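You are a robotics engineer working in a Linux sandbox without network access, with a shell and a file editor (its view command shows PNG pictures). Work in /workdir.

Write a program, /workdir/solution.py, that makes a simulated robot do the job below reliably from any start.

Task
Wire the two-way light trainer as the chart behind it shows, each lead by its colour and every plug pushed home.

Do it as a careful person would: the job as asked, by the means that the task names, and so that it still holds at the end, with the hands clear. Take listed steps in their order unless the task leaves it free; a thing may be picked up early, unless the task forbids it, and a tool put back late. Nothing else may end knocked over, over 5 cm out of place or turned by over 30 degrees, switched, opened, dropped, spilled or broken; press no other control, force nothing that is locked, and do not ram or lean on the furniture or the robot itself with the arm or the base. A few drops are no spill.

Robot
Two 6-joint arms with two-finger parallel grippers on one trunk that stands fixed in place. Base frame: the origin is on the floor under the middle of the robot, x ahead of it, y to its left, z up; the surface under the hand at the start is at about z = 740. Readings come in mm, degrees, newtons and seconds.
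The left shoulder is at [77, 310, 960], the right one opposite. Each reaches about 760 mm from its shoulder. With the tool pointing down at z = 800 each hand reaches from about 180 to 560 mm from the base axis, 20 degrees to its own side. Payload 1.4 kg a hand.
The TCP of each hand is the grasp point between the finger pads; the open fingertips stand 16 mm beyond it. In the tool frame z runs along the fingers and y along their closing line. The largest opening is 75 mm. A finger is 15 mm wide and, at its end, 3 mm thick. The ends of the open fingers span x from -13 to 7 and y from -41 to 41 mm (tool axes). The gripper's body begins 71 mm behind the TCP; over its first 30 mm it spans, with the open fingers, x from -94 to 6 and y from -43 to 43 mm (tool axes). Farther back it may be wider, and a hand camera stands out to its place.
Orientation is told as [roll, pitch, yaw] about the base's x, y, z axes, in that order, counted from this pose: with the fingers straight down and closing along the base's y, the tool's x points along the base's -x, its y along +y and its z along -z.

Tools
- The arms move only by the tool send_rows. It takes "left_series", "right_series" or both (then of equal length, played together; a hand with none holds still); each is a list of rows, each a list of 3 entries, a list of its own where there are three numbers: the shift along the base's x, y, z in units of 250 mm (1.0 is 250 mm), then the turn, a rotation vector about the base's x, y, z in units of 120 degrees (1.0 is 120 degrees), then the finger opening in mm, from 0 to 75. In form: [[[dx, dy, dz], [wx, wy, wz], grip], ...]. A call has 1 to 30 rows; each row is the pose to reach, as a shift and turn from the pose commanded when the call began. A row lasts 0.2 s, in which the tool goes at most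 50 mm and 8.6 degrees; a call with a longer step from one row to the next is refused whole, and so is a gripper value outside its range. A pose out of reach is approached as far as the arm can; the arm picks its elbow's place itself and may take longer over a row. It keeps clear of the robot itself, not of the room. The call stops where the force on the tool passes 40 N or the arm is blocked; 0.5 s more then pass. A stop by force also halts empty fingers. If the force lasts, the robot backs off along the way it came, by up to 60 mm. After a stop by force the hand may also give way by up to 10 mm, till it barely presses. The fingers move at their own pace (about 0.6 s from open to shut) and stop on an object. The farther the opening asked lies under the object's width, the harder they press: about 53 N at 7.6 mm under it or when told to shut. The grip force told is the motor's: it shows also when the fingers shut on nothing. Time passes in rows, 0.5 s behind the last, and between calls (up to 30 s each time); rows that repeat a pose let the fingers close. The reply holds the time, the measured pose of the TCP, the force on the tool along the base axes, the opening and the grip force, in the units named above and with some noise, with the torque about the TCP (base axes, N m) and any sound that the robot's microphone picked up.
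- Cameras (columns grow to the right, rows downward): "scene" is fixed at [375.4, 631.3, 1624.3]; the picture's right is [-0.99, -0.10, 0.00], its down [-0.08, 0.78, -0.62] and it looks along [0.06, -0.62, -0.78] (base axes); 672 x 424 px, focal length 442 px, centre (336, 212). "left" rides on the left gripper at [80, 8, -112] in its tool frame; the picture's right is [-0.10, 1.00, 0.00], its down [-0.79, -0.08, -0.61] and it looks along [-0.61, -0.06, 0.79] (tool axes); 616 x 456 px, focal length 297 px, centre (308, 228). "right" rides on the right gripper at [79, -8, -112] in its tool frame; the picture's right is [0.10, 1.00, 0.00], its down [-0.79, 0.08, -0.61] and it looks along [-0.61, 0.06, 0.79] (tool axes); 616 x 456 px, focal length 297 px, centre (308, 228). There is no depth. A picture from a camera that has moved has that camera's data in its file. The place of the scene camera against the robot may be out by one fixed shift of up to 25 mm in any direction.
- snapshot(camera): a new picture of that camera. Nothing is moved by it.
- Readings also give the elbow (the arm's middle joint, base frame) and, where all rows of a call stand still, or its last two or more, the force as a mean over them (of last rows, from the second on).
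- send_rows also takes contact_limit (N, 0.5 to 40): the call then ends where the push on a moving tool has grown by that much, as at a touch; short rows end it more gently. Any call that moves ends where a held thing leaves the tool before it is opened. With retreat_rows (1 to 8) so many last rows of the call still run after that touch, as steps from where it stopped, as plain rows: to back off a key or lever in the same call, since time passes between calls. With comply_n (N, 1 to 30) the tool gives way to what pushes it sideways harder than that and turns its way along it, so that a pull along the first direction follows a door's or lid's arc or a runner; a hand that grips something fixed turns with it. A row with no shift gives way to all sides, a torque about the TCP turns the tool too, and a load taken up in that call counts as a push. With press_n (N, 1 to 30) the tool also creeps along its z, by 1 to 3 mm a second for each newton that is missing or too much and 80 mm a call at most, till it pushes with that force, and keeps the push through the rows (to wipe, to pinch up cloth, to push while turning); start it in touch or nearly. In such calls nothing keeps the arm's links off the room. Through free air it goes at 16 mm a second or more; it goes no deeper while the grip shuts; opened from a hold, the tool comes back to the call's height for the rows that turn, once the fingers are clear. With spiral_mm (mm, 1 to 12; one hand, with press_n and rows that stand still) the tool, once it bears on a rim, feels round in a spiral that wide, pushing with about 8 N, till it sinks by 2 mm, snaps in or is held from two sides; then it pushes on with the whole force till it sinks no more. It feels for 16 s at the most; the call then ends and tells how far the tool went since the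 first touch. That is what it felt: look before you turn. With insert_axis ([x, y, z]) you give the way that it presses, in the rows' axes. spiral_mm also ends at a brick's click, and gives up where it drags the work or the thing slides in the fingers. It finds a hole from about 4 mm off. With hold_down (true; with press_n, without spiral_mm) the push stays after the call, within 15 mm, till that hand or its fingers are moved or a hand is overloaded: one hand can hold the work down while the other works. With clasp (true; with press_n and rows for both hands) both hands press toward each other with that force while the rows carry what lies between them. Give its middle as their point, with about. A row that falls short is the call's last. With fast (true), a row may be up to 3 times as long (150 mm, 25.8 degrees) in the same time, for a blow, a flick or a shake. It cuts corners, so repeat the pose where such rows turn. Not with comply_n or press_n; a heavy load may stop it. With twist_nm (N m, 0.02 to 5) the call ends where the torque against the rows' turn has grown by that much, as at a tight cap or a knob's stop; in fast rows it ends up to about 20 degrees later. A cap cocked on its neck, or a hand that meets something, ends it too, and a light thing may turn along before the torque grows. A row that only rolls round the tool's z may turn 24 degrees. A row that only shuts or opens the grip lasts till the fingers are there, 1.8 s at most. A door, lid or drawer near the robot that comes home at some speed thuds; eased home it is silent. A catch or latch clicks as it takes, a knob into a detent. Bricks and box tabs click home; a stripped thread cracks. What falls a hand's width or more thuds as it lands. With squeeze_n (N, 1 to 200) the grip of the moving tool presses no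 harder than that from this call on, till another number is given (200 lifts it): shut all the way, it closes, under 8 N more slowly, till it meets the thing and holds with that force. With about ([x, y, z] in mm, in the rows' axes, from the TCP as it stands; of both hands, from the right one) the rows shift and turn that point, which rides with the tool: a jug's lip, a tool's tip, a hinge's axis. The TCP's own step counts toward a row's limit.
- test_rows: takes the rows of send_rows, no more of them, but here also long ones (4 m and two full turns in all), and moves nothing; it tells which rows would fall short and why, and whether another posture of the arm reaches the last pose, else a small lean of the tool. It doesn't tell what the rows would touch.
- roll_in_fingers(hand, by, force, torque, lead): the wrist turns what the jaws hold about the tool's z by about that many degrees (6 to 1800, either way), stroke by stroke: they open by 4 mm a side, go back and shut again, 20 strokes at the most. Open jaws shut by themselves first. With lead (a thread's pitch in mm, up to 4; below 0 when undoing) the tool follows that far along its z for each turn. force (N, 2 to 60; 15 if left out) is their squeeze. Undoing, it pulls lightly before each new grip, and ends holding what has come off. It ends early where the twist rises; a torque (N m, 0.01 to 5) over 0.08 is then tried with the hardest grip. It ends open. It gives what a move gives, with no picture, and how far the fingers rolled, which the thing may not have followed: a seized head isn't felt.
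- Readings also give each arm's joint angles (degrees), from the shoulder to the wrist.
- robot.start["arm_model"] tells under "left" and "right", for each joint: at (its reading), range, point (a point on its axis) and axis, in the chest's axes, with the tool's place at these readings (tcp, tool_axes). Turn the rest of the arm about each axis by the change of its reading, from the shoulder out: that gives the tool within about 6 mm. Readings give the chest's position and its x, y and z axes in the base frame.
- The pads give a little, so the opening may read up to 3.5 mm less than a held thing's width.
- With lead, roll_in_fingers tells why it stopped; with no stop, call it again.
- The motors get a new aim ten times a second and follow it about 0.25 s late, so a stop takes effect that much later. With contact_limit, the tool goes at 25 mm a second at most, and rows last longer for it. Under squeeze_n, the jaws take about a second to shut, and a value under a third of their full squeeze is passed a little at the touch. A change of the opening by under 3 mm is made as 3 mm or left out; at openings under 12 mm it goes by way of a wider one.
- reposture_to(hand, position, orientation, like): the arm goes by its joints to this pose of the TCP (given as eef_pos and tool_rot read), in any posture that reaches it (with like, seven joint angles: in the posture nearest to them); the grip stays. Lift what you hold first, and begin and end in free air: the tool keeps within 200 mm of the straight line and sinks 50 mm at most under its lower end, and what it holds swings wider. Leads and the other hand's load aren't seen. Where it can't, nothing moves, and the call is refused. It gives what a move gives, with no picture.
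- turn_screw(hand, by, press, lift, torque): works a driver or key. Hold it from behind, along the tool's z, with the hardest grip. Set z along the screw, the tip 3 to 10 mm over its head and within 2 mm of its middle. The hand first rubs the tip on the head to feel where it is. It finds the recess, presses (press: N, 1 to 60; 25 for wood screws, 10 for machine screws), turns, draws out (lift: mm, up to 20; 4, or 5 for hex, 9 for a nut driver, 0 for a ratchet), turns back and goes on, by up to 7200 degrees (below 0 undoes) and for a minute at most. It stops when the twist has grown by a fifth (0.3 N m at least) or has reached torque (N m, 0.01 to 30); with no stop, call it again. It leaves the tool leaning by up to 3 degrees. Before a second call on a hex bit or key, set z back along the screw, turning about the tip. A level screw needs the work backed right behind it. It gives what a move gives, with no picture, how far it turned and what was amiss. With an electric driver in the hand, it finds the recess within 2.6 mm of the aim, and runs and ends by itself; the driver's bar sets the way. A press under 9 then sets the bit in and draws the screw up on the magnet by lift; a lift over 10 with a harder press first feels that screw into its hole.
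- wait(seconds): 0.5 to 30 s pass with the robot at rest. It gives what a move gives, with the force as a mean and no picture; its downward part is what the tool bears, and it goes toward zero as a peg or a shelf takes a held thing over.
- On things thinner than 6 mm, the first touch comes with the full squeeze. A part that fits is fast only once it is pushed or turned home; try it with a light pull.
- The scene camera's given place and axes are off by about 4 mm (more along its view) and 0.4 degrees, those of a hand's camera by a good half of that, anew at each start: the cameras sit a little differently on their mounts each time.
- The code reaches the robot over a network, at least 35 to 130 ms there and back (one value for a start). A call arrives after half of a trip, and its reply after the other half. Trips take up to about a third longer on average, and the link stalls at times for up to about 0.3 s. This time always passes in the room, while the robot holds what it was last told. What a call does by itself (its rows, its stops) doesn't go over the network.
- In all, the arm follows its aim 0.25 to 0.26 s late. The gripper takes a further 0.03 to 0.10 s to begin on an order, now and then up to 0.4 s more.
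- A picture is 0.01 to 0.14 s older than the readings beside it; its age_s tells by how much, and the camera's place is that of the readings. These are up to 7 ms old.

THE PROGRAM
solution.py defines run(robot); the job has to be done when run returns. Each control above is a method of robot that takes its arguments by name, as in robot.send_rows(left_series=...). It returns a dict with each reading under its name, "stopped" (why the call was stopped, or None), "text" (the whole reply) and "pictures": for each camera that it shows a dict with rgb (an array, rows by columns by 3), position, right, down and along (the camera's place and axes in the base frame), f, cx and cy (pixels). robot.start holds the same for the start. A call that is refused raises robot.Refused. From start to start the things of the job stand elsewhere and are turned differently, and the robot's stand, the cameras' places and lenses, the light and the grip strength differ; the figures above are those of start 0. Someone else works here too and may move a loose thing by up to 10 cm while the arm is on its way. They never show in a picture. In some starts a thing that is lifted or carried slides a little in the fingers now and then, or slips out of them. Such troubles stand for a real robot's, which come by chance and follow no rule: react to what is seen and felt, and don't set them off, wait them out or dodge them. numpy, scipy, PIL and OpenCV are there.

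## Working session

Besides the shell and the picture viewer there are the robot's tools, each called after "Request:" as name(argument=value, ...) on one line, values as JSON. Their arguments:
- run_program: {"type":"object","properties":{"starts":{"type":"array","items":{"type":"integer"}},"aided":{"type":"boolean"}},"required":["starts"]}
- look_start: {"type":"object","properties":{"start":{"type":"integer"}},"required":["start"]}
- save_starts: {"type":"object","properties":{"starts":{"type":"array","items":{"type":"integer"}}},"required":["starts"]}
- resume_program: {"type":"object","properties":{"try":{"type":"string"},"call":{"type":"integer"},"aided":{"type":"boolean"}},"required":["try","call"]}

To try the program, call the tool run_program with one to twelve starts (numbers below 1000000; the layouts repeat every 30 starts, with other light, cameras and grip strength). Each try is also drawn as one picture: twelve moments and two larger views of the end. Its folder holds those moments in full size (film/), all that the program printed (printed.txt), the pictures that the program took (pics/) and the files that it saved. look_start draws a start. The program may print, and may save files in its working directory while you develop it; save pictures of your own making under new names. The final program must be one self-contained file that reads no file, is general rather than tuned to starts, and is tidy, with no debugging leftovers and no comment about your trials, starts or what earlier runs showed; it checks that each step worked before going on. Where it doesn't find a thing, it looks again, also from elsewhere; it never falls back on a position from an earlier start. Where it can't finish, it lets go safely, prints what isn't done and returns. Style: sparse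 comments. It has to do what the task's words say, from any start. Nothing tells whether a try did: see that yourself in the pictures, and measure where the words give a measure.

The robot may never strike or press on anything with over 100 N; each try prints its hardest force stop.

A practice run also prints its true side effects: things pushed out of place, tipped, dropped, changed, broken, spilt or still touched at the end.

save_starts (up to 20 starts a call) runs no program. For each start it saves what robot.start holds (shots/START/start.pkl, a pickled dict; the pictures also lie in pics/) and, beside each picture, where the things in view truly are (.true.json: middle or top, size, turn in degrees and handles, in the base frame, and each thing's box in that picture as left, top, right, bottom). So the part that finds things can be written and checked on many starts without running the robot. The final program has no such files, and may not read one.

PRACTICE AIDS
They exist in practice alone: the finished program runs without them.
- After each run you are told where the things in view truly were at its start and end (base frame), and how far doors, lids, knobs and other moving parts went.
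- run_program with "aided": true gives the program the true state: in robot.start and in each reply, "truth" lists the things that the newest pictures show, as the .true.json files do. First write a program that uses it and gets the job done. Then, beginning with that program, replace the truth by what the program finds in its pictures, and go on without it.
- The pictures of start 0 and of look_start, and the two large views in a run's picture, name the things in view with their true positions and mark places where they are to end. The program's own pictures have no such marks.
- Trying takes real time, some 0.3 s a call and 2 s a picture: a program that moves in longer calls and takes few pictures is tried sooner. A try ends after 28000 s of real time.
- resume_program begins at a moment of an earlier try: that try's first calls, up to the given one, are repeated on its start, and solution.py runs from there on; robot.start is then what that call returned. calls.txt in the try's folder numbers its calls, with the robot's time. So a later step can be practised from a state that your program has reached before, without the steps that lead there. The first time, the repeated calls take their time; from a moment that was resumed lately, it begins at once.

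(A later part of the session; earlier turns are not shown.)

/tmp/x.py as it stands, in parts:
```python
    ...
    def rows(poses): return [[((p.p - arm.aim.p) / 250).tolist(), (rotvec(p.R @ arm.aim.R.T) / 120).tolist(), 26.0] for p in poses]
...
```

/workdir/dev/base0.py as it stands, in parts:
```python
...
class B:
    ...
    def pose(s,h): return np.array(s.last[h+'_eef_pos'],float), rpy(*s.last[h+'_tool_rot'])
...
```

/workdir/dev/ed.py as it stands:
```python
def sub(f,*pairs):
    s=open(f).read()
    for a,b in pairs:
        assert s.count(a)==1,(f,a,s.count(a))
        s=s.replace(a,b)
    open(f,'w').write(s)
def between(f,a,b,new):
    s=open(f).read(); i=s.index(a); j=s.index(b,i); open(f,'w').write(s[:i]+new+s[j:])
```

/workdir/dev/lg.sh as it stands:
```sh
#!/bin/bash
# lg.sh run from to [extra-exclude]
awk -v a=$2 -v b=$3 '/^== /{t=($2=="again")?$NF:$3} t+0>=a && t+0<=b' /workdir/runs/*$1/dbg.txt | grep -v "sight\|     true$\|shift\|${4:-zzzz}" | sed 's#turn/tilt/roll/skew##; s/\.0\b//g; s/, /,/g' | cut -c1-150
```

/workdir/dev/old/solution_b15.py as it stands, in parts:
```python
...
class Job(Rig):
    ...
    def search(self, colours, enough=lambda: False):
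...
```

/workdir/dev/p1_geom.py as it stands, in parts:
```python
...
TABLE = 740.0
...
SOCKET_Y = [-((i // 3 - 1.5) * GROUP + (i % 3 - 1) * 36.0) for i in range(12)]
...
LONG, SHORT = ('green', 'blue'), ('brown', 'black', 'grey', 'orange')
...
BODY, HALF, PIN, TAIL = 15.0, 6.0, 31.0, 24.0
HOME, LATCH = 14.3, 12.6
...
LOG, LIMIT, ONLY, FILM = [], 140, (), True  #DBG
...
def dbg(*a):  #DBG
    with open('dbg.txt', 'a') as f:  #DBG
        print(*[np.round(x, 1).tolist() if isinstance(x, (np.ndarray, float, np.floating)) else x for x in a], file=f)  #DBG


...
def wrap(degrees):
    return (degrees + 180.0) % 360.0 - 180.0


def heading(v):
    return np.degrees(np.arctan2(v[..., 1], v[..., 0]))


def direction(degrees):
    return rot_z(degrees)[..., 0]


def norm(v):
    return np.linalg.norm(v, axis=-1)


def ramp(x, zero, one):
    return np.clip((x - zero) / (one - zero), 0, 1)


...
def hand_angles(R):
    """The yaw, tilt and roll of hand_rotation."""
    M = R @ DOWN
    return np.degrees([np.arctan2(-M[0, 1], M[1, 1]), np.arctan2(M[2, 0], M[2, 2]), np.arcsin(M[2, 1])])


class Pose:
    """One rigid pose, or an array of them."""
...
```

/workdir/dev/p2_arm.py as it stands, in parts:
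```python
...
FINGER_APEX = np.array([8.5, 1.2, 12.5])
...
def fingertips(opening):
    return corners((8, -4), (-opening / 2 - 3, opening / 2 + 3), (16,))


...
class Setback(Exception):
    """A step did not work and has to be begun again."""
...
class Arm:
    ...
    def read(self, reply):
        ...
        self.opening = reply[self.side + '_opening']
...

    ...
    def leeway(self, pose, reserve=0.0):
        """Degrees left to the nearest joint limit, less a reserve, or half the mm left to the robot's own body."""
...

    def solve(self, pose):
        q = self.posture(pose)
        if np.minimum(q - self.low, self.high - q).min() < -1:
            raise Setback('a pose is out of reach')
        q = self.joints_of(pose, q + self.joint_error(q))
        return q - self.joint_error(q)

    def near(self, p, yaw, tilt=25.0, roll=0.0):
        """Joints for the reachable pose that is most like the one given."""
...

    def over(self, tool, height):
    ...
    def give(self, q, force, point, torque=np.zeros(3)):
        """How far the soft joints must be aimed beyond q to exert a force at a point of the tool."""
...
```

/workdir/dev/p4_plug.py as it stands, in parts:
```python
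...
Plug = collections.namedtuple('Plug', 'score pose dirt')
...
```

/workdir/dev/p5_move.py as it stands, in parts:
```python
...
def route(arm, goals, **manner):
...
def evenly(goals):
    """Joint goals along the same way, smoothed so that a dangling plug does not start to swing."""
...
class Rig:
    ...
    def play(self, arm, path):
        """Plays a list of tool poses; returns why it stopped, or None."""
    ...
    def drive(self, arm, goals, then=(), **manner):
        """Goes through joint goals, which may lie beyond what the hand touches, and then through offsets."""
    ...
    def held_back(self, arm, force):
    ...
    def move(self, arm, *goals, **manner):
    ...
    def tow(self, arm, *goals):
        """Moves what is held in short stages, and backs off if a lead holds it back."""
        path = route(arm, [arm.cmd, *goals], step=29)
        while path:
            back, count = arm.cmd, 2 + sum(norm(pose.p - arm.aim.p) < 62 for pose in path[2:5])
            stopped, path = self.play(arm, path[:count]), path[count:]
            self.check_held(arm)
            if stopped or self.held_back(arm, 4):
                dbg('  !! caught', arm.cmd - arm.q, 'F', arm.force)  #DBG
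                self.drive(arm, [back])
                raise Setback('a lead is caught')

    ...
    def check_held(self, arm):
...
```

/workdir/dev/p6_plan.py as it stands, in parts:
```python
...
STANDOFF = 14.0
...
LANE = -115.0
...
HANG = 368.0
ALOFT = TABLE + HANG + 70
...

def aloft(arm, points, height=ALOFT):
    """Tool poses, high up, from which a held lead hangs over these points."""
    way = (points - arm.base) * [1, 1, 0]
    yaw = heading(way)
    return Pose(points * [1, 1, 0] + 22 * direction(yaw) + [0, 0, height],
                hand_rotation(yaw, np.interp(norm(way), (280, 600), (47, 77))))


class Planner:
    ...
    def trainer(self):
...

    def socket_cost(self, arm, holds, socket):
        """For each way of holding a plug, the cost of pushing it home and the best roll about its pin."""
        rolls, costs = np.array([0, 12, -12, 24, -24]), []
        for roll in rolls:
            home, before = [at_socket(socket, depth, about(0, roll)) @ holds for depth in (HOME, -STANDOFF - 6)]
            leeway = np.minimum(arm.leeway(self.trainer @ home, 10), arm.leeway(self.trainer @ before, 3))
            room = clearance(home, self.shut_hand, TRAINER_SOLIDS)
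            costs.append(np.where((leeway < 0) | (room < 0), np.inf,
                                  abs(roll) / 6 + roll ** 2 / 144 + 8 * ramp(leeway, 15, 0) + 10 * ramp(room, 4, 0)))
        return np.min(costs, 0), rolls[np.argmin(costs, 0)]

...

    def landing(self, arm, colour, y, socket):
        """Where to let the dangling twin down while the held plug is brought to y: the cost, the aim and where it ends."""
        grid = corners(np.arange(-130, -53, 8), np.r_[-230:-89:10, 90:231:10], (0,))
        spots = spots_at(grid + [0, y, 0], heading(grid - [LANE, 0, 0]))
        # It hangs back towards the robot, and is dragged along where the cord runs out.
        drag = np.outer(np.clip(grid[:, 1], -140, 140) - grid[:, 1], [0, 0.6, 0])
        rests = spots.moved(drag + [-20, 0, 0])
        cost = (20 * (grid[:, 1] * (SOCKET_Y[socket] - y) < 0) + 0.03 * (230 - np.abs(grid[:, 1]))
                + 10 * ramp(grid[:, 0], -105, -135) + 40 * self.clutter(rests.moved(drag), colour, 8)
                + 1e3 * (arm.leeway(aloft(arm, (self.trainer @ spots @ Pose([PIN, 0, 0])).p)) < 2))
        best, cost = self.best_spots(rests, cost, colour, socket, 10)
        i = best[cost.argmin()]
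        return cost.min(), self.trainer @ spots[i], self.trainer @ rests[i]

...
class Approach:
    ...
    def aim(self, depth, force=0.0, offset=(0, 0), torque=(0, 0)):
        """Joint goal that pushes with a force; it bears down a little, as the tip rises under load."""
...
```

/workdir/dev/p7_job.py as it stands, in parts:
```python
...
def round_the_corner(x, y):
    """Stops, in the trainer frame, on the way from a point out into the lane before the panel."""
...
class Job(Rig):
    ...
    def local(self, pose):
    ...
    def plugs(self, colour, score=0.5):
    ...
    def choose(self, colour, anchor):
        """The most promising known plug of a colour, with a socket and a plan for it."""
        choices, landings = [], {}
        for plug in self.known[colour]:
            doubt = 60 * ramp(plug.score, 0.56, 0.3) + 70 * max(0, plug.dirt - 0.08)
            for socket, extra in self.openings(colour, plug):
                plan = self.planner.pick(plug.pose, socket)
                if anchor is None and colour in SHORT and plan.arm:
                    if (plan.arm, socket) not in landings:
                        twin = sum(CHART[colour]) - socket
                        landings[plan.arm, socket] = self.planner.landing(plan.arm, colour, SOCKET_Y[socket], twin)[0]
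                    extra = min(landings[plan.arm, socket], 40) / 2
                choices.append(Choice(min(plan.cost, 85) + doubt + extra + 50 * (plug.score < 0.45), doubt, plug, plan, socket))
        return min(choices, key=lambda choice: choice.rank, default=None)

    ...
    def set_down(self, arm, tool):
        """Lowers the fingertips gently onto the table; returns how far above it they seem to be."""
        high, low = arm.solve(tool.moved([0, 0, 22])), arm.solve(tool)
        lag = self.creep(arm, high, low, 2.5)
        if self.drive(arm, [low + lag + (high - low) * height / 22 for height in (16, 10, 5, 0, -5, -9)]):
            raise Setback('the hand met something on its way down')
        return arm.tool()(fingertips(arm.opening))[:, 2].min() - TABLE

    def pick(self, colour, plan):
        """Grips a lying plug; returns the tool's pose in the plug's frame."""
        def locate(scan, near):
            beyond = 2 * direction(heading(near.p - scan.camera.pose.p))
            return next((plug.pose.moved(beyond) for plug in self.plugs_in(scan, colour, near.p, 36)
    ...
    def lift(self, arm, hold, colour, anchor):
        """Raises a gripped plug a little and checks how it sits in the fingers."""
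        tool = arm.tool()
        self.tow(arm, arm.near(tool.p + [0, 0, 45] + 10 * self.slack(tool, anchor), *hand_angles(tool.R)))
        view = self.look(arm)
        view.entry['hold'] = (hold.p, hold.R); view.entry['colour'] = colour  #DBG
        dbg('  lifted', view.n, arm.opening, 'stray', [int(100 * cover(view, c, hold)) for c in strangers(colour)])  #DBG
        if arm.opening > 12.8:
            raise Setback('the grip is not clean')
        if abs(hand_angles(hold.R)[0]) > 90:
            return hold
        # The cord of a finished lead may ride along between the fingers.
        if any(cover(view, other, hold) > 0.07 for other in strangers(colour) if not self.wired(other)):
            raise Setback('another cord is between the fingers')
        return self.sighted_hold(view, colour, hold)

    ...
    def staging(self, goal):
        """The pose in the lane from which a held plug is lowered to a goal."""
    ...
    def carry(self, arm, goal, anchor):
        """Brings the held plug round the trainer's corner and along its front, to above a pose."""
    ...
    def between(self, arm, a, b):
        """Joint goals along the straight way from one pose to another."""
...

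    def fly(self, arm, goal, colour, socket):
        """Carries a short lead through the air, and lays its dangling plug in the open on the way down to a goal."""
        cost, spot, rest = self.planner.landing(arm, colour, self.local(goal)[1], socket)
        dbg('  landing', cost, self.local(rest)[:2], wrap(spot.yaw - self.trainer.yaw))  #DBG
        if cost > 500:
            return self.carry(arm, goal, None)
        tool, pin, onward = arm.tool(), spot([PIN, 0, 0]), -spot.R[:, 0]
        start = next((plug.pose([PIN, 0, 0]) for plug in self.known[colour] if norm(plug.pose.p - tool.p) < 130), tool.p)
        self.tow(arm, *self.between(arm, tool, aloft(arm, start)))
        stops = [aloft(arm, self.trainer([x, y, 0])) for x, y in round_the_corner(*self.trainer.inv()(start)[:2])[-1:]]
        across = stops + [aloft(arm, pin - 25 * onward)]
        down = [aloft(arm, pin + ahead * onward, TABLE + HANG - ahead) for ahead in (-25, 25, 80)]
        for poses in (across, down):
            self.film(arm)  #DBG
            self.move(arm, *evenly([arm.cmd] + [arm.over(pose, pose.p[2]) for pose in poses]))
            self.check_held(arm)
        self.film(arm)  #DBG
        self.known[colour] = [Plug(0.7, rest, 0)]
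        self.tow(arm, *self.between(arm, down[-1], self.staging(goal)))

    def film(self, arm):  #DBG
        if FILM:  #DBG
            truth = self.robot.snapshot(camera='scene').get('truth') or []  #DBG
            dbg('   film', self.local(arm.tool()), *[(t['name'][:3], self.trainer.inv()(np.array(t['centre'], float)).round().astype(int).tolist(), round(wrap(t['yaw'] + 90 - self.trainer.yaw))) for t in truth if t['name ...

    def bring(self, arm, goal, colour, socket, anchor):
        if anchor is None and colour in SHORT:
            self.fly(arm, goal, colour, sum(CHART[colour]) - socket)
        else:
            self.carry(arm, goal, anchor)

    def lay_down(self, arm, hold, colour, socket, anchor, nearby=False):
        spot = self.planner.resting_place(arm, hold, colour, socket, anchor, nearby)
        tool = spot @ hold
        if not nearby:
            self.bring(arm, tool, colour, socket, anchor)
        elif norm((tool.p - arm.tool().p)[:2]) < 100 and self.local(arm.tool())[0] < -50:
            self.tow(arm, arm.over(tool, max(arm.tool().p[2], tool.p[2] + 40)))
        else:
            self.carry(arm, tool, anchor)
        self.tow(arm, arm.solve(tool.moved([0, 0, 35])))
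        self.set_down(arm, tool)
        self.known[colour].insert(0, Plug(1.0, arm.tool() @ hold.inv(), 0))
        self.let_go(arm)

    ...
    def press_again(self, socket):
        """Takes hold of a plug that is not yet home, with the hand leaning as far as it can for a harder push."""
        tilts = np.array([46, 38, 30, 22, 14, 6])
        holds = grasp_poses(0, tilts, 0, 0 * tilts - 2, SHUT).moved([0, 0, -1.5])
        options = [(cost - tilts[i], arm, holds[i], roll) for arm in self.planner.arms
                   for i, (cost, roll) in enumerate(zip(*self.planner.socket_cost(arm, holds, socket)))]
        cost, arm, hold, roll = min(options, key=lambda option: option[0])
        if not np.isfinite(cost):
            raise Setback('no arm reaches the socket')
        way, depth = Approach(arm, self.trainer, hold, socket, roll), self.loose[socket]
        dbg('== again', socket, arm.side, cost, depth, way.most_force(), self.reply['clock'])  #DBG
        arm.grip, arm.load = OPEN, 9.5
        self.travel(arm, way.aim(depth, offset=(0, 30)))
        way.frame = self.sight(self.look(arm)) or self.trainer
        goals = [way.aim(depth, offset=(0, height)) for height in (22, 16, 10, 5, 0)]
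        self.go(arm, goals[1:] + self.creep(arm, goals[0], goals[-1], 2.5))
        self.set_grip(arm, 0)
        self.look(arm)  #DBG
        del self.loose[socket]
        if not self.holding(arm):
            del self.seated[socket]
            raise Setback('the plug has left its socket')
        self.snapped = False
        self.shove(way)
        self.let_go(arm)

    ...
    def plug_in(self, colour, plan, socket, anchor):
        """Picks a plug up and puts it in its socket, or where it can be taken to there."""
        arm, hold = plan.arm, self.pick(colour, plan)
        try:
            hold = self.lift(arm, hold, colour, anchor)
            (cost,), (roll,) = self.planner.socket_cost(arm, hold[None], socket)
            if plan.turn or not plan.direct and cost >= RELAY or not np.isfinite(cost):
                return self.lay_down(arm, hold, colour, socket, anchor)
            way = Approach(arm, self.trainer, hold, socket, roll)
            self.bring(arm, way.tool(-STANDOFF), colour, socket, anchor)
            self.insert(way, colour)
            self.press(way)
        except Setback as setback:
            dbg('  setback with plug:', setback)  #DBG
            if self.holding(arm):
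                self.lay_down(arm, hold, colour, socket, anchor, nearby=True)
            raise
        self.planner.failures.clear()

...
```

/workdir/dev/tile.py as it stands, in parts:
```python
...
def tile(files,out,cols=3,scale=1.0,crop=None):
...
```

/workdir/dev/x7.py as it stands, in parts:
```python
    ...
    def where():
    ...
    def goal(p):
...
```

View /workdir/dev/t.png

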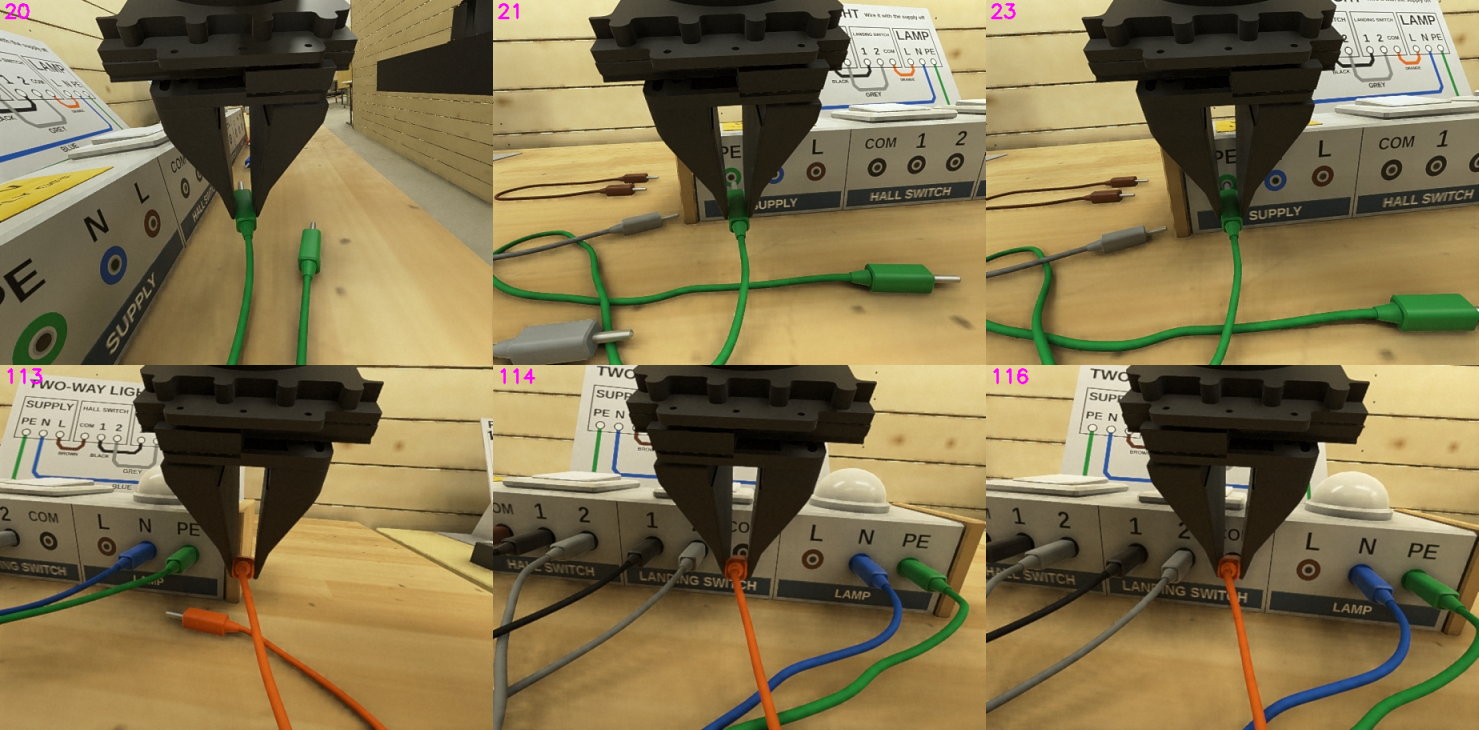

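```bash
cd /workdir/dev && cat p4b_hand.py; cat t_hand.py | head -30; grep -n "^PLUG_\|^PIN\|^HOME\|^TAIL\|^HALF\|LATCH\|PLUG_PIN" p*.py | head; python3 - <<'E'
import glob,re,collections
C=collections.Counter(); rows=[]
for f in glob.glob('/workdir/runs/02[345]*/dbg.txt'):
    L=open(f).read().splitlines()
    for i,l in enumerate(L):
        m=re.search(r'seen .*\], (-?\d+), (\d+(\.\d+)?)\)\]',l)
        if m:
            q=[re.search(r'(\d+)$',x).group(1) for x in L[i-3:i] if 'hold' in x]
            n=0
            for x in L[i+1:i+40]:
                if 'met' in x: n+=1
                if 'push' in x or 'seen' in x or '==' in x: break
            rows.append((round(float(m.group(2))),int(q[-1]),n,'push' in x))
import numpy as np
R=np.array(rows)
for t in sorted(set(R[:,0])): 
    s=R[R[:,0]==t]; print(t,len(s),'q',np.round(s[:,1].mean()),'pecks',s[:,2].mean().round(1),'ok',s[:,3].mean().round(2))
E
```

```text
def plug_edges():
    """Pairs of points just inside and just outside the edges that show in the fingers, with weights."""
    edges = [((14.4, y, 5.4), (0.5, 0, 0.87), 1.0) for y in (-4, -3.3, -2.6, 2.6, 3.3, 4)]
    edges += [((-14.2, y, 5.6), (0.5, 0, 0.87), 0.3) for y in (-3, -1, 1, 3)]
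    for s in (1, -1):
        edges += [((-14.4, 4.2 * s, -5.3), (-0.5, 0.2 * s, -0.85), 0.7), ((-14.5, 5.2 * s, -4.8), (-0.35, 0.7 * s, -0.6), 0.7),
                  ((-14.3, 5.9 * s, -3), (0, s, 0), 0.4), ((-23.5, 2.5 * s, 0), (0, s, 0), 0.3)]
    points, normals, weights = map(np.array, zip(*edges))
    return points, normals, weights


def fit_hold(view, colour, hold, spread):
    """Corrects the pose of the plug in the fingers by its edges in the picture."""
    features = colour_features(view.rgb, view.free)
    image = np.log(blur(view.rgb.astype(np.float32), 0.5) + 12)
    wood, own = colour_map(features, 'wood'), colour_map(features, colour)
    points, normals, weights = plug_edges()
    changes = corners(np.arange(-10, 10.1, 1), np.arange(-5, 5.1, 1 / 3), np.arange(-14, 14.1, 2))
    plugs = hold.inv() @ Pose(np.insert(changes[:, :2], 1, 0, 1), about(1, changes[:, 2]))
    inner, outer = [view.in_hand.sample([image, wood, own], plugs(points + d * normals)) for d in (-0.6, 0.6)]
    contrast = norm(inner[0] - outer[0])
    score = contrast / (contrast + 0.2)
    rim = weights != 0.3
    deep, far = [view.in_hand.sample([wood, own], plugs(points + d * normals)) for d in (-1.5, 1.5)]
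    score += rim * (-0.6 * deep[0] + (0.4 * (deep[1] - far[1]) if colour in ('green', 'blue', 'orange') else 0))
    total = score @ weights - 1.2 * np.log1p(((changes / spread) ** 2).sum(1) / 2)
    best = total.argmax()
    near = np.exp(4 * (total - total[best])) * (np.abs(changes - changes[best]) <= (4, 2, 4)).all(1)
    change = near @ changes / near.sum()
    return (hold.inv() @ Pose([change[0], 0, change[1]], about(1, change[2]))).inv(), change, score[best] @ weights / weights.sum()


def cover(view, colour, hold):
    """The share of the held plug's top that shows a colour."""
    image = colour_map(colour_features(view.rgb, view.free), colour)
    return view.in_hand.sample([image], hold.inv()(PLUG_TOP)[None])[0].mean()


def plug_gap(view, trainer, home, colour):
    """How far a plug stands out from its place in a socket; one that does not show counts as far out."""
    camera = view.camera.seen_from(trainer)
    if camera.sample([colour_map(colour_features(view.rgb, view.free), colour)], home(PLUG_TOP)[None])[0].mean() < 0.65:
        return 4.0
    image = np.log(blur(view.rgb.astype(np.float32), 0.5) + 12)
    points, normals, weights = plug_edges()
    points = points + np.outer(np.where(weights == 0.3, 0.5, 2.0), [1, 0, 0])
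    gaps = np.arange(-0.6, 8, 0.1)
    inner, outer = [camera.sample([image], home.moved(np.outer(gaps, [-1, 0, 0]))(points + d * normals))[0] for d in (-0.6, 0.6)]
    contrast = norm(inner - outer)
    return gaps[(contrast / (contrast + 0.3))[:, normals[:, 0] != 0].sum(1).argmax()]
exec(open('lib.py').read())
ims=[]
for name,lo,hi in eval(sys.argv[1]):
  r=Run(name)
  for n,e in r.snaps.items():
    if 'hold' in e and lo<=n<hi:
        v=r.view(n); col=[r.snaps[k]['scans'][-1][0] for k in range(n,0,-1) if 'scans' in r.snaps[k]][0]
        hold=Pose(*e['hold']); t0=time.time()
        new,ch,q=fit_hold(v,col,hold,np.array([2.5,0.8,2.5])); dt=time.time()-t0
        im,cam=zoomed(v,v.in_hand,[3,0,11],half=44,z=3)
        P,N,W=plug_edges()
        for u,w in cam.project(new.inv()(P)): cv2.circle(im,(int(u),int(w)),1,(0,255,255),-1)
        im=im[:,40:-40].copy()
        tr=[t['tilt']-90 for t in e['truth'] or [] if 'plug' in t['name'] and norm(np.array(t['centre'])-v.arm.tool().p)<35]
        pl=v.arm.tool()@new.inv()
        cv2.putText(im,f'{n} q{q:.2f}',(5,15),0,0.5,(255,0,255),2); cv2.putText(im,f'{ch.round(1)}',(0,240),0,0.5,(255,255,255),1)
        cv2.putText(im,f'{np.degrees(-pl.R[2,0]):.0f} vs {tr}',(0,258),0,0.5,(255,255,255),1); ims.append(im)
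print(len(ims),dt); tile(ims[:50],'t.png',10)
p1_geom.py:28:HOME, LATCH = 14.3, 12.6
p4_plug.py:6:PLUG_BODY = np.vstack([corners((1 - BODY, BODY - 1), (-HALF, HALF), (-4.4, 4.4)),
p4_plug.py:8:PLUG_TAIL = np.vstack([ring(-BODY, 3.9), ring(-TAIL, 2.5)])
p4_plug.py:9:PLUG_PIN = np.vstack([ring(BODY, 2.0), ring(PIN, 2.0)])
p4_plug.py:13:PLUG_TOP = corners(np.arange(-13, 13), np.arange(-3, 3.1, 1), (HALF,))
p4_plug.py:156:                 - 0.3 * share(own, outside(PLUG_PIN * [1, 1.8, 1.8]), 0.4)
p7_job.py:443:            self.loose[way.socket] = np.clip(depth - 2, 9, LATCH)
67 1 q 108.0 pecks 6.0 ok 0.0
68 1 q 91.0 pecks 4.0 ok 0.0
74 1 q 86.0 pecks 4.0 ok 0.0
75 1 q 85.0 pecks 6.0 ok 0.0
79 1 q 55.0 pecks 1.0 ok 1.0
82 1 q 79.0 pecks 1.0 ok 1.0
85 2 q 98.0 pecks 1.0 ok 1.0
86 3 q 78.0 pecks 1.0 ok 1.0
87 8 q 82.0 pecks 1.6 ok 0.88
88 8 q 78.0 pecks 1.4 ok 1.0
89 34 q 87.0 pecks 1.5 ok 0.91
90 85 q 89.0 pecks 1.2 ok 0.95
91 102 q 87.0 pecks 1.2 ok 0.99
92 28 q 78.0 pecks 1.2 ok 1.0
93 6 q 78.0 pecks 1.3 ok 1.0
94 2 q 92.0 pecks 2.5 ok 1.0
95 2 q 87.0 pecks 4.0 ok 0.5
96 2 q 81.0 pecks 2.5 ok 0.5
99 1 q 70.0 pecks 4.0 ok 1.0
100 1 q 92.0 pecks 1.0 ok 1.0
114 1 q 44.0 pecks 1.0 ok 1.0
137 1 q 59.0 pecks 1.0 ok 1.0
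```

```bash
cd /workdir/dev && ./lg.sh 025_start13 858 965 "crept\|eased\|tried\|lag" | head -24; grep -n "def touches" -A14 p4_plug.py
```

```text
== black 859 [0,1,5,7,8,9,10]
  scan 99 black 0.64/0.00@[148,-337,99] 0.50/0.00@[192,-331,99] true [165,-322,101] [210,-313,101]
 plan black 6 right 13.1 13.1 0 [147.7,-337.4] 98.9  0 25 -16 -10 True
  scan 100 black 0.73/0.03@[158,-341,99] true [165,-322,101] [210,-313,101]
  SETBACK a pose is out of reach
== black 881.2 [0,1,5,7,8,9,10]
  scan 103 black 0.64/0.00@[147,-340,99] 0.56/0.00@[192,-332,99] true [165,-322,101] [210,-313,101]
 plan black 6 right 27 27 0 [147.1,-339.6] 99.2  0 34 -8 -30 True
  scan 104 black 0.74/0.00@[159,-339,100] true [165,-322,101] [210,-313,101]
  SETBACK a pose is out of reach
== black 901.6 [0,1,5,7,8,9,10]
  scan 107 black 0.60/0.00@[191,-332,100] 0.58/0.00@[147,-338,99] true [165,-322,101] [210,-313,101]
 plan black 6 right 40.9 40.9 0 [147.1,-338.5] 98.9  0 25 -16 -10 True
  scan 108 black 0.70/0.02@[155,-342,98] true [165,-322,101] [210,-313,101]
  SETBACK a pose is out of reach
== black 922 [0,1,5,7,8,9,10]
  scan 111 black 0.65/0.00@[147,-338,99] 0.61/0.00@[191,-331,101] true [165,-322,101] [210,-313,101]
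 plan black 6 right 54.7 54.7 0 [147.1,-338.3] 99.2  0 34 -8 -30 True
  scan 112 black 0.75/0.00@[161,-338,100] true [165,-322,101] [210,-313,101]
  SETBACK a pose is out of reach
== black 942.1 [0,1,5,7,8,9,10]
  scan 115 black 0.62/0.00@[147,-338,99] 0.52/0.00@[192,-331,99] true [165,-322,101] [210,-313,101]
 plan black 6 right 66.2 63.6 0 [147.1,-337.9] 99.1  0 16 -16 0 True
  scan 116 black 0.76/0.01@[161,-338,99] true [165,-322,101] [210,-313,101]
214:    def touches(self, colour, plug, other):
215-        """Whether a plug or its half of a short lead lies on, under or close by another lead."""
216-        path = np.vstack([plug([[PIN, 0, 0], [0, 0, 0]])[:, :2], self.trace(colour, plug([-TAIL, 0, 0]), plug.yaw + 180, 170)])
217-        return (self.at(other, path[:, None] + 14 * direction(np.arange(0, 360, 10))[:, :2]) > 0.7).sum() > 4
218-
219-    def lumps(self, colour):
220-        """The middles of patches that may be one or two plugs of a colour."""
221-        mask = cv2.morphologyEx(np.uint8(self.layers[colour] > 0.5), cv2.MORPH_OPEN, np.ones((4, 4), np.uint8))
222-        _, _, stats, middles = cv2.connectedComponentsWithStats(mask)
223-        points = [self.POINTS[int(row), int(col)] for (col, row), area in zip(middles, stats[:, 4]) if 30 < area < 330]
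224-        return [point for point in points if abs(point[1]) < 500]
225-
226-    def trace(self, colour, start, yaws, length):
227-        """Follows a cord from a point in steps of 5 mm, as far as it shows."""
228-        yaws = np.atleast_1d(yaws)
```

```bash
cd /workdir/dev && python3 - <<'E'
from ed import sub, between
sub('p2_arm.py',("""        if np.minimum(q - self.low, self.high - q).min() < -1:
            raise Setback('a pose is out of reach')""","""        if (q < self.low - [1, 1, 10, 1, 1, 1]).any() or (q > self.high + 1).any():
            raise Setback('a pose is out of reach')"""))
sub('p5_move.py',("""        path = route(arm, [arm.cmd, *goals], step=29)
        while path:
            back, count = arm.cmd, 2 + sum(norm(pose.p - arm.aim.p) < 62 for pose in path[2:5])
            stopped, path = self.play(arm, path[:count]), path[count:]
            self.check_held(arm)
            if stopped or self.held_back(arm, 4):""","""        path = route(arm, [arm.cmd, *goals], step=27)
        while path:
            stage = 57 if norm(arm.force) < 4.5 else 30
            back, count = arm.cmd, 1 + sum(norm(pose.p - arm.aim.p) < stage for pose in path[1:5])
            stopped, path = self.play(arm, path[:count]), path[count:]
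            self.check_held(arm)
            if stopped or self.held_back(arm, 4) or norm(arm.force) > np.interp(arm.q[2], (30, 70), (13, 9)):"""))
sub('p6_plan.py',('''def aloft(arm, points, height=ALOFT):
    """Tool poses, high up, from which a held lead hangs over these points."""
    way = (points - arm.base) * [1, 1, 0]
    yaw = heading(way)
    return Pose(points * [1, 1, 0] + 22 * direction(yaw) + [0, 0, height],''','''def backwards(hold):
    return abs(hand_angles(hold.R)[0]) > 90


def aloft(arm, hold, points, height=ALOFT):
    """Tool poses, high up, from which a held lead hangs over these points."""
    way = (points - arm.base) * [1, 1, 0]
    yaw = heading(way)
    return Pose(points * [1, 1, 0] + (-70 if backwards(hold) else 22) * direction(yaw) + [0, 0, height],'''),
("    def landing(self, arm, colour, y, socket):","    def landing(self, arm, hold, colour, y, socket):"),
("arm.leeway(aloft(arm, (self.trainer","arm.leeway(aloft(arm, hold, (self.trainer"),
('''    def socket_cost(self, arm, holds, socket):
        """For each way of holding a plug, the cost of pushing it home and the best roll about its pin."""''',
'''    def socket_cost(self, arm, holds, socket, start=-STANDOFF - 6, margin=0):
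        """For each way of holding a plug, the cost of pushing it home and the best roll about its pin."""'''),
("for depth in (HOME, -STANDOFF - 6)]","for depth in (HOME, start)]"),
("np.where((leeway < 0) | (room < 0), np.inf,\n                                  abs(roll) / 6 + roll ** 2 / 144 + 8 * ramp(leeway, 15, 0) + 10 * ramp(room, 4, 0)))",
 "np.where((leeway < margin) | (room < margin / 2), np.inf, 10 * np.maximum(0, -leeway)\n                                  + abs(roll) / 6 + roll ** 2 / 144 + 8 * ramp(leeway, 15, 0) + 10 * ramp(room, 4, 0)))"))
sub('p7_job.py',
("self.planner.landing(plan.arm, colour, SOCKET_Y[socket], twin)[0]","self.planner.landing(plan.arm, self.planner.holds[0], colour, SOCKET_Y[socket], twin)[0]"),
("        if abs(hand_angles(hold.R)[0]) > 90:\n","        if backwards(hold):\n"),
("""            raise Setback('the hand met something on its way down')
        return arm.tool()(fingertips(arm.opening))[:, 2].min() - TABLE
""","""            raise Setback('the hand met something on its way down')
        gap = arm.tool()(fingertips(arm.opening))[:, 2].min() - TABLE
        if arm.force[2] > 9.5:
            self.drive(arm, [arm.q + arm.give(arm.q, np.array([0, 0, -5.0]), FINGER_APEX)])
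            dbg('    relieved', arm.force, arm.tool()(fingertips(arm.opening))[:, 2].min() - TABLE - gap)  #DBG
        return gap
"""),
("        tilts = np.array([46, 38, 30, 22, 14, 6])","        tilts = np.array([46, 38, 30, 26, 22, 14])"),
("self.planner.socket_cost(arm, holds, socket)))]","self.planner.socket_cost(arm, holds, socket, 8, -2.5)))]"),
("""    def bring(self, arm, goal, colour, socket, anchor):
        if anchor is None and colour in SHORT:
            self.fly(arm, goal, colour,""","""    def bring(self, arm, hold, goal, colour, socket, anchor):
        if anchor is None and colour in SHORT:
            self.fly(arm, hold, goal, colour,"""),
("            self.bring(arm, tool, colour, socket, anchor)","            self.bring(arm, hold, tool, colour, socket, anchor)"),
("self.bring(arm, way.tool(-STANDOFF), colour,","self.bring(arm, hold, way.tool(-STANDOFF), colour,"))
between('p7_job.py',"    def fly(self","    def film(self",'''    def draw_out(self, arm):
        """Draws a held plug along the lane, so that a cord that lies across its own is left behind, not lifted."""
        tool = arm.tool()
        x, y, z = self.local(tool)
        if x < -15 and abs(y) > 200:
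            stops = self.trainer([(np.clip(x, -120, -65), y - np.sign(y) * way, z) for way in (50, 170)])
            self.tow(arm, *[arm.near(stop, *hand_angles(tool.R)) for stop in stops])
            self.film(arm)  #DBG

    def fly(self, arm, hold, goal, colour, socket):
        """Carries a short lead through the air, and lays its dangling plug in the open on the way down to a goal."""
        cost, spot, rest = self.planner.landing(arm, hold, colour, self.local(goal)[1], socket)
        dbg('  landing', cost, self.local(rest)[:2], wrap(spot.yaw - self.trainer.yaw))  #DBG
        if cost > 500:
            return self.carry(arm, goal, None)
        here, pin, onward = self.local(arm.tool()), spot([PIN, 0, 0]), -spot.R[:, 0]
        x, y, _ = next((plug([PIN, 0, 0]) for plug in self.plugs(colour, 0.3) if norm(plug.p - here) < 130), here)
        if any(short == colour for short, _ in self.crossings):
            self.draw_out(arm)
        ups = self.between(arm, arm.tool(), aloft(arm, hold, self.trainer([max(x, LANE + 15), y, 0])))
        for q in ups if FILM else ():  #DBG
            self.tow(arm, q); self.film(arm); ups = []  #DBG
        self.tow(arm, *ups)
        across = [aloft(arm, hold, point) for point in
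                  [self.trainer([*stop, 0]) for stop in round_the_corner(x, y)[-1:]] + [pin - 25 * onward]]
        down = [aloft(arm, hold, pin + ahead * onward, TABLE + HANG - ahead) for ahead in (-25, 25, 80)]
        for poses in (across, down):
            self.move(arm, *evenly([arm.cmd] + [arm.over(pose, pose.p[2]) for pose in poses]))
            self.check_held(arm)
        self.film(arm)  #DBG
        self.known[colour] = [Plug(0.7, rest, 0)]
        self.tow(arm, *self.between(arm, down[-1], self.staging(goal)))

''')
E
./cfg.sh 125 "()" True; grep -n "def ramp" -A3 p1_geom.py
```

```text
1889 ../solution.py
76:def ramp(x, zero, one):
77-    return np.clip((x - zero) / (one - zero), 0, 1)
78-
79-
```

Request:
run_program(starts=[13,29,43,19,25,18], aided=true)

```text
start 13: the program ran to its end; ended at 126 s after 87 calls; force stops 0; side effects: none; picture: runs/027_start13/film.png
truly, at the start (base frame, mm): brown patch lead middle [565.0, 474.0, 743.0]; brown plug middle [630.0, 391.0, 746.0], turned -155.0 degrees; brown plug middle [588.0, 371.0, 746.0], turned -155.0 degrees; black patch lead middle [709.0, -398.0, 743.0]; black plug middle [670.0, -300.0, 746.0], turned 9.0 degrees; black plug middle [715.0, -292.0, 746.0], turned 9.0 degrees; grey patch lead middle [396.0, 416.0, 743.0]; grey plug middle [410.0, 311.0, 746.0], turned 175.0 degrees; grey plug middle [364.0, 315.0, 746.0], turned 175.0 degrees; orange patch lead middle [523.0, -390.0, 743.0]; orange plug middle [473.0, -295.0, 746.0], turned 18.0 degrees; orange plug middle [518.0, -286.0, 746.0], turned 15.0 degrees; blue patch lead middle [496.0, -352.0, 744.0]; blue plug middle [427.0, -259.0, 746.0], turned 2.0 degrees; blue plug middle [442.0, -181.0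, 746.0], turned 21.0 degrees; green patch lead middle [404.0, 261.0, 744.0]
truly, at the end (base frame, mm): brown patch lead middle [565.0, 474.0, 743.0]; brown plug middle [630.0, 391.0, 746.0], turned -155.0 degrees; brown plug middle [588.0, 371.0, 746.0], turned -155.0 degrees; black patch lead middle [709.0, -398.0, 743.0]; black plug middle [670.0, -300.0, 746.0], turned 9.0 degrees; black plug middle [715.0, -292.0, 746.0], turned 9.0 degrees; grey patch lead middle [388.0, 11.0, 752.0]; grey plug middle [513.0, 57.0, 780.0], turned -90.0 degrees; grey plug middle [414.0, -123.0, 746.0], turned -149.0 degrees; orange patch lead middle [523.0, -390.0, 743.0]; orange plug middle [473.0, -295.0, 746.0], turned 18.0 degrees; orange plug middle [518.0, -286.0, 746.0], turned 15.0 degrees; blue patch lead middle [496.0, -352.0, 744.0]; blue plug middle [427.0, -259.0, 746.0], turned 2.0 degrees; blue plug middle [442.0, -181.0, 746.0], turned 21.0 degrees; green patch lead middle [394.0, 260.0, 742.0]
TimeoutError
Not done: green to socket 1, green to socket 12, blue to socket 2, blue to socket 11, brown to socket 3, brown to socket 4, black to socket 5, black to socket 7, grey to socket 8, orange to socket 9, orange to socket 10

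start 29: the program ran to its end; ended at 126 s after 92 calls; force stops 0; side effects: tw green lead b on the floor; tw grey lead a is still touched; picture: runs/027_start29/film.png
truly, at the start (base frame, mm): brown patch lead middle [542.0, 493.0, 743.0]; brown plug middle [548.0, 388.0, 746.0], turned 170.0 degrees; brown plug middle [502.0, 396.0, 746.0], turned 170.0 degrees; black patch lead middle [526.0, -435.0, 743.0]; black plug middle [525.0, -329.0, 746.0], turned -13.0 degrees; black plug middle [570.0, -339.0, 746.0], turned -13.0 degrees; grey patch lead middle [334.0, 388.0, 744.0]; grey plug middle [363.0, 281.0, 746.0], turned -178.0 degrees; grey plug middle [294.0, 290.0, 746.0], turned 175.0 degrees; orange patch lead middle [393.0, -324.0, 744.0]; orange plug middle [370.0, -226.0, 746.0], turned -4.0 degrees; orange plug middle [416.0, -218.0, 746.0], turned -2.0 degrees; blue patch lead middle [404.0, -313.0, 742.0]; blue plug middle [382.0, -159.0, 746.0], turned 1.0 degrees; blue plug middle [432.0, -161.0, 746.0], turned -1.0 degrees; green patch lead middle [310.0, 264.0, 742.0]
truly, at the end (base frame, mm): brown patch lead middle [542.0, 493.0, 743.0]; brown plug middle [548.0, 388.0, 746.0], turned 170.0 degrees; brown plug middle [502.0, 396.0, 746.0], turned 170.0 degrees; black patch lead middle [526.0, -435.0, 743.0]; black plug middle [525.0, -329.0, 746.0], turned -13.0 degrees; black plug middle [570.0, -339.0, 746.0], turned -13.0 degrees; grey patch lead middle [322.0, -15.0, 749.0]; grey plug middle [428.0, 60.0, 772.0], turned -90.0 degrees; grey plug middle [365.0, -159.0, 746.0], turned -153.0 degrees; orange patch lead middle [393.0, -324.0, 744.0]; orange plug middle [370.0, -226.0, 746.0], turned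 -4.0 degrees; orange plug middle [416.0, -218.0, 746.0], turned -2.0 degrees; blue patch lead middle [404.0, -313.0, 742.0]; blue plug middle [382.0, -159.0, 746.0], turned 1.0 degrees; blue plug middle [432.0, -161.0, 746.0], turned -1.0 degrees; wiring chart middle [755.0, -31.0, 873.0], turned -91.0 degrees
TimeoutError
Not done: green to socket 1, green to socket 12, blue to socket 2, blue to socket 11, brown to socket 3, brown to socket 4, black to socket 5, black to socket 7, grey to socket 6, grey to socket 8, orange to socket 9, orange to socket 10

start 43: the program ran to its end; ended at 128 s after 91 calls; force stops 0; side effects: tw grey lead a is still touched; picture: runs/027_start43/film.png
truly, at the start (base frame, mm): brown patch lead middle [565.0, 474.0, 743.0]; brown plug middle [630.0, 391.0, 746.0], turned -155.0 degrees; brown plug middle [588.0, 371.0, 746.0], turned -155.0 degrees; black patch lead middle [709.0, -398.0, 743.0]; black plug middle [670.0, -300.0, 746.0], turned 9.0 degrees; black plug middle [715.0, -292.0, 746.0], turned 9.0 degrees; grey patch lead middle [396.0, 416.0, 743.0]; grey plug middle [410.0, 311.0, 746.0], turned 175.0 degrees; grey plug middle [364.0, 315.0, 746.0], turned 175.0 degrees; orange patch lead middle [523.0, -390.0, 743.0]; orange plug middle [473.0, -295.0, 746.0], turned 18.0 degrees; orange plug middle [518.0, -286.0, 746.0], turned 15.0 degrees; blue patch lead middle [496.0, -352.0, 744.0]; blue plug middle [427.0, -259.0, 746.0], turned 2.0 degrees; blue plug middle [442.0, -181.0, 746.0], turned 21.0 degrees; green patch lead middle [404.0, 261.0, 744.0]
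truly, at the end (base frame, mm): brown patch lead middle [565.0, 474.0, 743.0]; black patch lead middle [709.0, -398.0, 743.0]; black plug middle [670.0, -300.0, 746.0], turned 9.0 degrees; black plug middle [715.0, -292.0, 746.0], turned 9.0 degrees; grey patch lead middle [383.0, 13.0, 752.0]; grey plug middle [510.0, 57.0, 780.0], turned -90.0 degrees; grey plug middle [400.0, -124.0, 746.0], turned -153.0 degrees; orange patch lead middle [523.0, -390.0, 743.0]; orange plug middle [473.0, -295.0, 746.0], turned 18.0 degrees; orange plug middle [518.0, -286.0, 746.0], turned 15.0 degrees; blue patch lead middle [496.0, -352.0, 744.0]; blue plug middle [427.0, -259.0, 746.0], turned 2.0 degrees; blue plug middle [442.0, -181.0, 746.0], turned 21.0 degrees; green patch lead middle [393.0, 262.0, 742.0]; green plug middle [458.0, 107.0, 746.0], turned -172.0 degrees; green plug middle [409.0, 93.0, 746.0], turned -161.0 degrees
TimeoutError
Not done: green to socket 1, green to socket 12, blue to socket 2, blue to socket 11, brown to socket 3, brown to socket 4, black to socket 5, black to socket 7, grey to socket 6, grey to socket 8, orange to socket 9, orange to socket 10

start 19: the program ran to its end; ended at 125 s after 84 calls; force stops 0; side effects: tw green lead a is still touched; picture: runs/027_start19/film.png
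truly, at the start (base frame, mm): brown patch lead middle [560.0, 381.0, 743.0]; brown plug middle [559.0, 275.0, 746.0], turned 167.0 degrees; brown plug middle [514.0, 286.0, 746.0], turned 167.0 degrees; black patch lead middle [627.0, -461.0, 743.0]; black plug middle [554.0, -384.0, 746.0], turned 31.0 degrees; grey patch lead middle [392.0, 329.0, 743.0]; grey plug middle [411.0, 225.0, 746.0], turned 178.0 degrees; grey plug middle [365.0, 227.0, 746.0], turned 178.0 degrees; orange patch lead middle [428.0, -478.0, 743.0]; orange plug middle [420.0, -373.0, 746.0], turned -8.0 degrees; orange plug middle [466.0, -379.0, 746.0], turned -8.0 degrees; blue patch lead middle [340.0, -258.0, 742.0]; blue plug middle [367.0, -106.0, 746.0], turned -18.0 degrees; blue plug middle [410.0, -120.0, 746.0], turned -18.0 degrees; green patch lead middle [362.0, 282.0, 743.0]; green plug middle [418.0, 130.0, 746.0], turned 154.0 degrees
truly, at the end (base frame, mm): brown patch lead middle [560.0, 381.0, 743.0]; brown plug middle [559.0, 275.0, 746.0], turned 167.0 degrees; brown plug middle [514.0, 286.0, 746.0], turned 167.0 degrees; black patch lead middle [627.0, -461.0, 743.0]; black plug middle [554.0, -384.0, 746.0], turned 31.0 degrees; black plug middle [594.0, -361.0, 746.0], turned 31.0 degrees; grey patch lead middle [392.0, 329.0, 743.0]; grey plug middle [411.0, 225.0, 746.0], turned 178.0 degrees; grey plug middle [365.0, 227.0, 746.0], turned 179.0 degrees; orange patch lead middle [428.0, -478.0, 743.0]; orange plug middle [420.0, -373.0, 746.0], turned -8.0 degrees; orange plug middle [466.0, -379.0, 746.0], turned -8.0 degrees; blue patch lead middle [304.0, -266.0, 743.0]; blue plug middle [365.0, -114.0, 746.0], turned -25.0 degrees; blue plug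 middle [463.0, -259.0, 780.0], turned -90.0 degrees; green patch lead middle [274.0, 126.0, 738.0]
TimeoutError
Not done: green to socket 1, green to socket 12, blue to socket 2, brown to socket 3, brown to socket 4, black to socket 5, black to socket 7, grey to socket 6, grey to socket 8, orange to socket 9, orange to socket 10

start 25: the program ran to its end; ended at 126 s after 80 calls; force stops 0; side effects: none; picture: runs/027_start25/film.png
truly, at the start (base frame, mm): brown patch lead middle [569.0, 538.0, 743.0]; brown plug middle [563.0, 432.0, 746.0], turned 164.0 degrees; brown plug middle [519.0, 445.0, 746.0], turned 164.0 degrees; black patch lead middle [707.0, -227.0, 743.0]; black plug middle [647.0, -140.0, 746.0], turned 22.0 degrees; black plug middle [690.0, -123.0, 746.0], turned 22.0 degrees; grey patch lead middle [397.0, 546.0, 743.0]; grey plug middle [453.0, 456.0, 746.0], turned -161.0 degrees; grey plug middle [409.0, 441.0, 746.0], turned -161.0 degrees; orange patch lead middle [516.0, -274.0, 743.0]; orange plug middle [489.0, -172.0, 746.0], turned 2.0 degrees; blue patch lead middle [338.0, -95.0, 742.0]; blue plug middle [349.0, 59.0, 746.0], turned -13.0 degrees; blue plug middle [394.0, 49.0, 746.0], turned -13.0 degrees; green patch lead middle [430.0, 343.0, 744.0]; green plug middle [449.0, 174.0, 746.0], turned 156.0 degrees
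truly, at the end (base frame, mm): brown patch lead middle [569.0, 538.0, 743.0]; brown plug middle [563.0, 432.0, 746.0], turned 164.0 degrees; brown plug middle [519.0, 445.0, 746.0], turned 164.0 degrees; black patch lead middle [707.0, -227.0, 743.0]; black plug middle [647.0, -140.0, 746.0], turned 22.0 degrees; black plug middle [690.0, -123.0, 746.0], turned 22.0 degrees; grey patch lead middle [397.0, 546.0, 743.0]; grey plug middle [453.0, 456.0, 746.0], turned -161.0 degrees; grey plug middle [409.0, 441.0, 746.0], turned -161.0 degrees; orange patch lead middle [516.0, -274.0, 743.0]; orange plug middle [489.0, -172.0, 746.0], turned 2.0 degrees; orange plug middle [535.0, -170.0, 746.0], turned 2.0 degrees; blue patch lead middle [301.0, -91.0, 742.0]; blue plug middle [349.0, 56.0, 746.0], turned -25.0 degrees; blue plug middle [463.0, -59.0, 780.0], turned -90.0 degrees; green patch lead middle [430.0, 343.0, 744.0]
TimeoutError
Not done: green to socket 1, green to socket 12, blue to socket 2, brown to socket 3, brown to socket 4, black to socket 5, black to socket 7, grey to socket 6, grey to socket 8, orange to socket 9, orange to socket 10

start 18: the program ran to its end; ended at 127 s after 81 calls; force stops 0; side effects: none; picture: runs/027_start18/film.png
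truly, at the start (base frame, mm): brown patch lead middle [580.0, 295.0, 743.0]; brown plug middle [620.0, 197.0, 746.0], turned -171.0 degrees; brown plug middle [574.0, 190.0, 746.0], turned -171.0 degrees; black patch lead middle [594.0, -558.0, 743.0]; black plug middle [557.0, -459.0, 746.0], turned 8.0 degrees; black plug middle [602.0, -453.0, 746.0], turned 8.0 degrees; grey patch lead middle [448.0, 291.0, 743.0]; grey plug middle [503.0, 200.0, 746.0], turned -161.0 degrees; grey plug middle [459.0, 186.0, 746.0], turned -161.0 degrees; orange patch lead middle [430.0, -493.0, 743.0]; orange plug middle [462.0, -393.0, 746.0], turned -30.0 degrees; orange plug middle [502.0, -416.0, 746.0], turned -30.0 degrees; blue patch lead middle [390.0, -304.0, 742.0]; blue plug middle [454.0, -163.0, 746.0], turned -33.0 degrees; blue plug middle [493.0, -188.0, 746.0], turned -33.0 degrees; green patch lead middle [484.0, 206.0, 744.0]
truly, at the end (base frame, mm): brown patch lead middle [580.0, 295.0, 743.0]; brown plug middle [620.0, 197.0, 746.0], turned -171.0 degrees; brown plug middle [574.0, 190.0, 746.0], turned -171.0 degrees; black patch lead middle [594.0, -558.0, 743.0]; black plug middle [557.0, -459.0, 746.0], turned 8.0 degrees; black plug middle [602.0, -453.0, 746.0], turned 8.0 degrees; grey patch lead middle [448.0, 291.0, 743.0]; grey plug middle [503.0, 200.0, 746.0], turned -161.0 degrees; grey plug middle [459.0, 186.0, 746.0], turned -161.0 degrees; blue patch lead middle [352.0, -293.0, 740.0]; blue plug middle [453.0, -164.0, 746.0], turned -42.0 degrees; green patch lead middle [484.0, 206.0, 744.0]; green plug middle [486.0, 35.0, 746.0], turned 162.0 degrees; green plug middle [442.0, 49.0, 746.0], turned 162.0 degrees; wing nut middle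 [502.0, 425.0, 749.0], turned -90.0 degrees; iron yoke middle [530.0, 550.0, 751.0], turned -88.0 degrees
TimeoutError
Not done: green to socket 1, green to socket 12, blue to socket 2, brown to socket 3, brown to socket 4, black to socket 5, black to socket 7, grey to socket 6, grey to socket 8, orange to socket 9, orange to socket 10
```

```bash
cd /workdir/dev && cat > t_film.py <<'E'
import cv2,glob,sys
from tile import tile
ims=[]
box=eval(sys.argv[1])
for s in sys.argv[2:]:
    fs=sorted(glob.glob(f'/workdir/runs/{s}/pics/*scene.png'),key=lambda f:int(f.split('/')[-1].split('_')[0]))
    ims+=[cv2.imread(f)[box[1]:box[3],box[0]:box[2]] for f in fs[:6]]
tile(ims,'t.png',6 if box[2]-box[0]<300 else 3,1.0)
E
python3 t_film.py "(200,60,460,424)" 027_start29 027_start13; grep -h "thud\|film\|crossings\|^== " /workdir/runs/027_start{29,19,25,18}/dbg.txt | cut -c1-120
```

```text
crossings ('orange', 'blue') ('grey', 'green')
== grey 53.4 []
  !! 74.2 None thud, thud, thud
   film [-116.5, 101.2, 15.6] ('gre', [-107, 75, 4], -90) ('gre', [-183, 135, -221], -131)
   film [-109.2, 143.6, 137.3] ('gre', [-89, 116, 126], -64) ('gre', [-176, 170, -173], -180)
   film [-92.4, 187.5, 265.1] ('gre', [-64, 166, 256], -37) ('gre', [-175, 196, -54], 173)
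   film [-79.7, 232.1, 394.8] ('gre', [-46, 219, 389], -10) ('gre', [-121, 223, 68], -169)
   film [-95.8, -175.0, 237.1] ('gre', [-84, -203, 234], -58) ('gre', [-110, -235, -31], 140)
crossings ('grey', 'green')
== blue 53.6 []
== green 99.8 [10]
crossings
== blue 52.8 []
== green 102.8 [10]
crossings ('grey', 'green')
== blue 49.2 []
== again 10 right -46.0 11.6 30 102.7
== green 123.6 [10]
```

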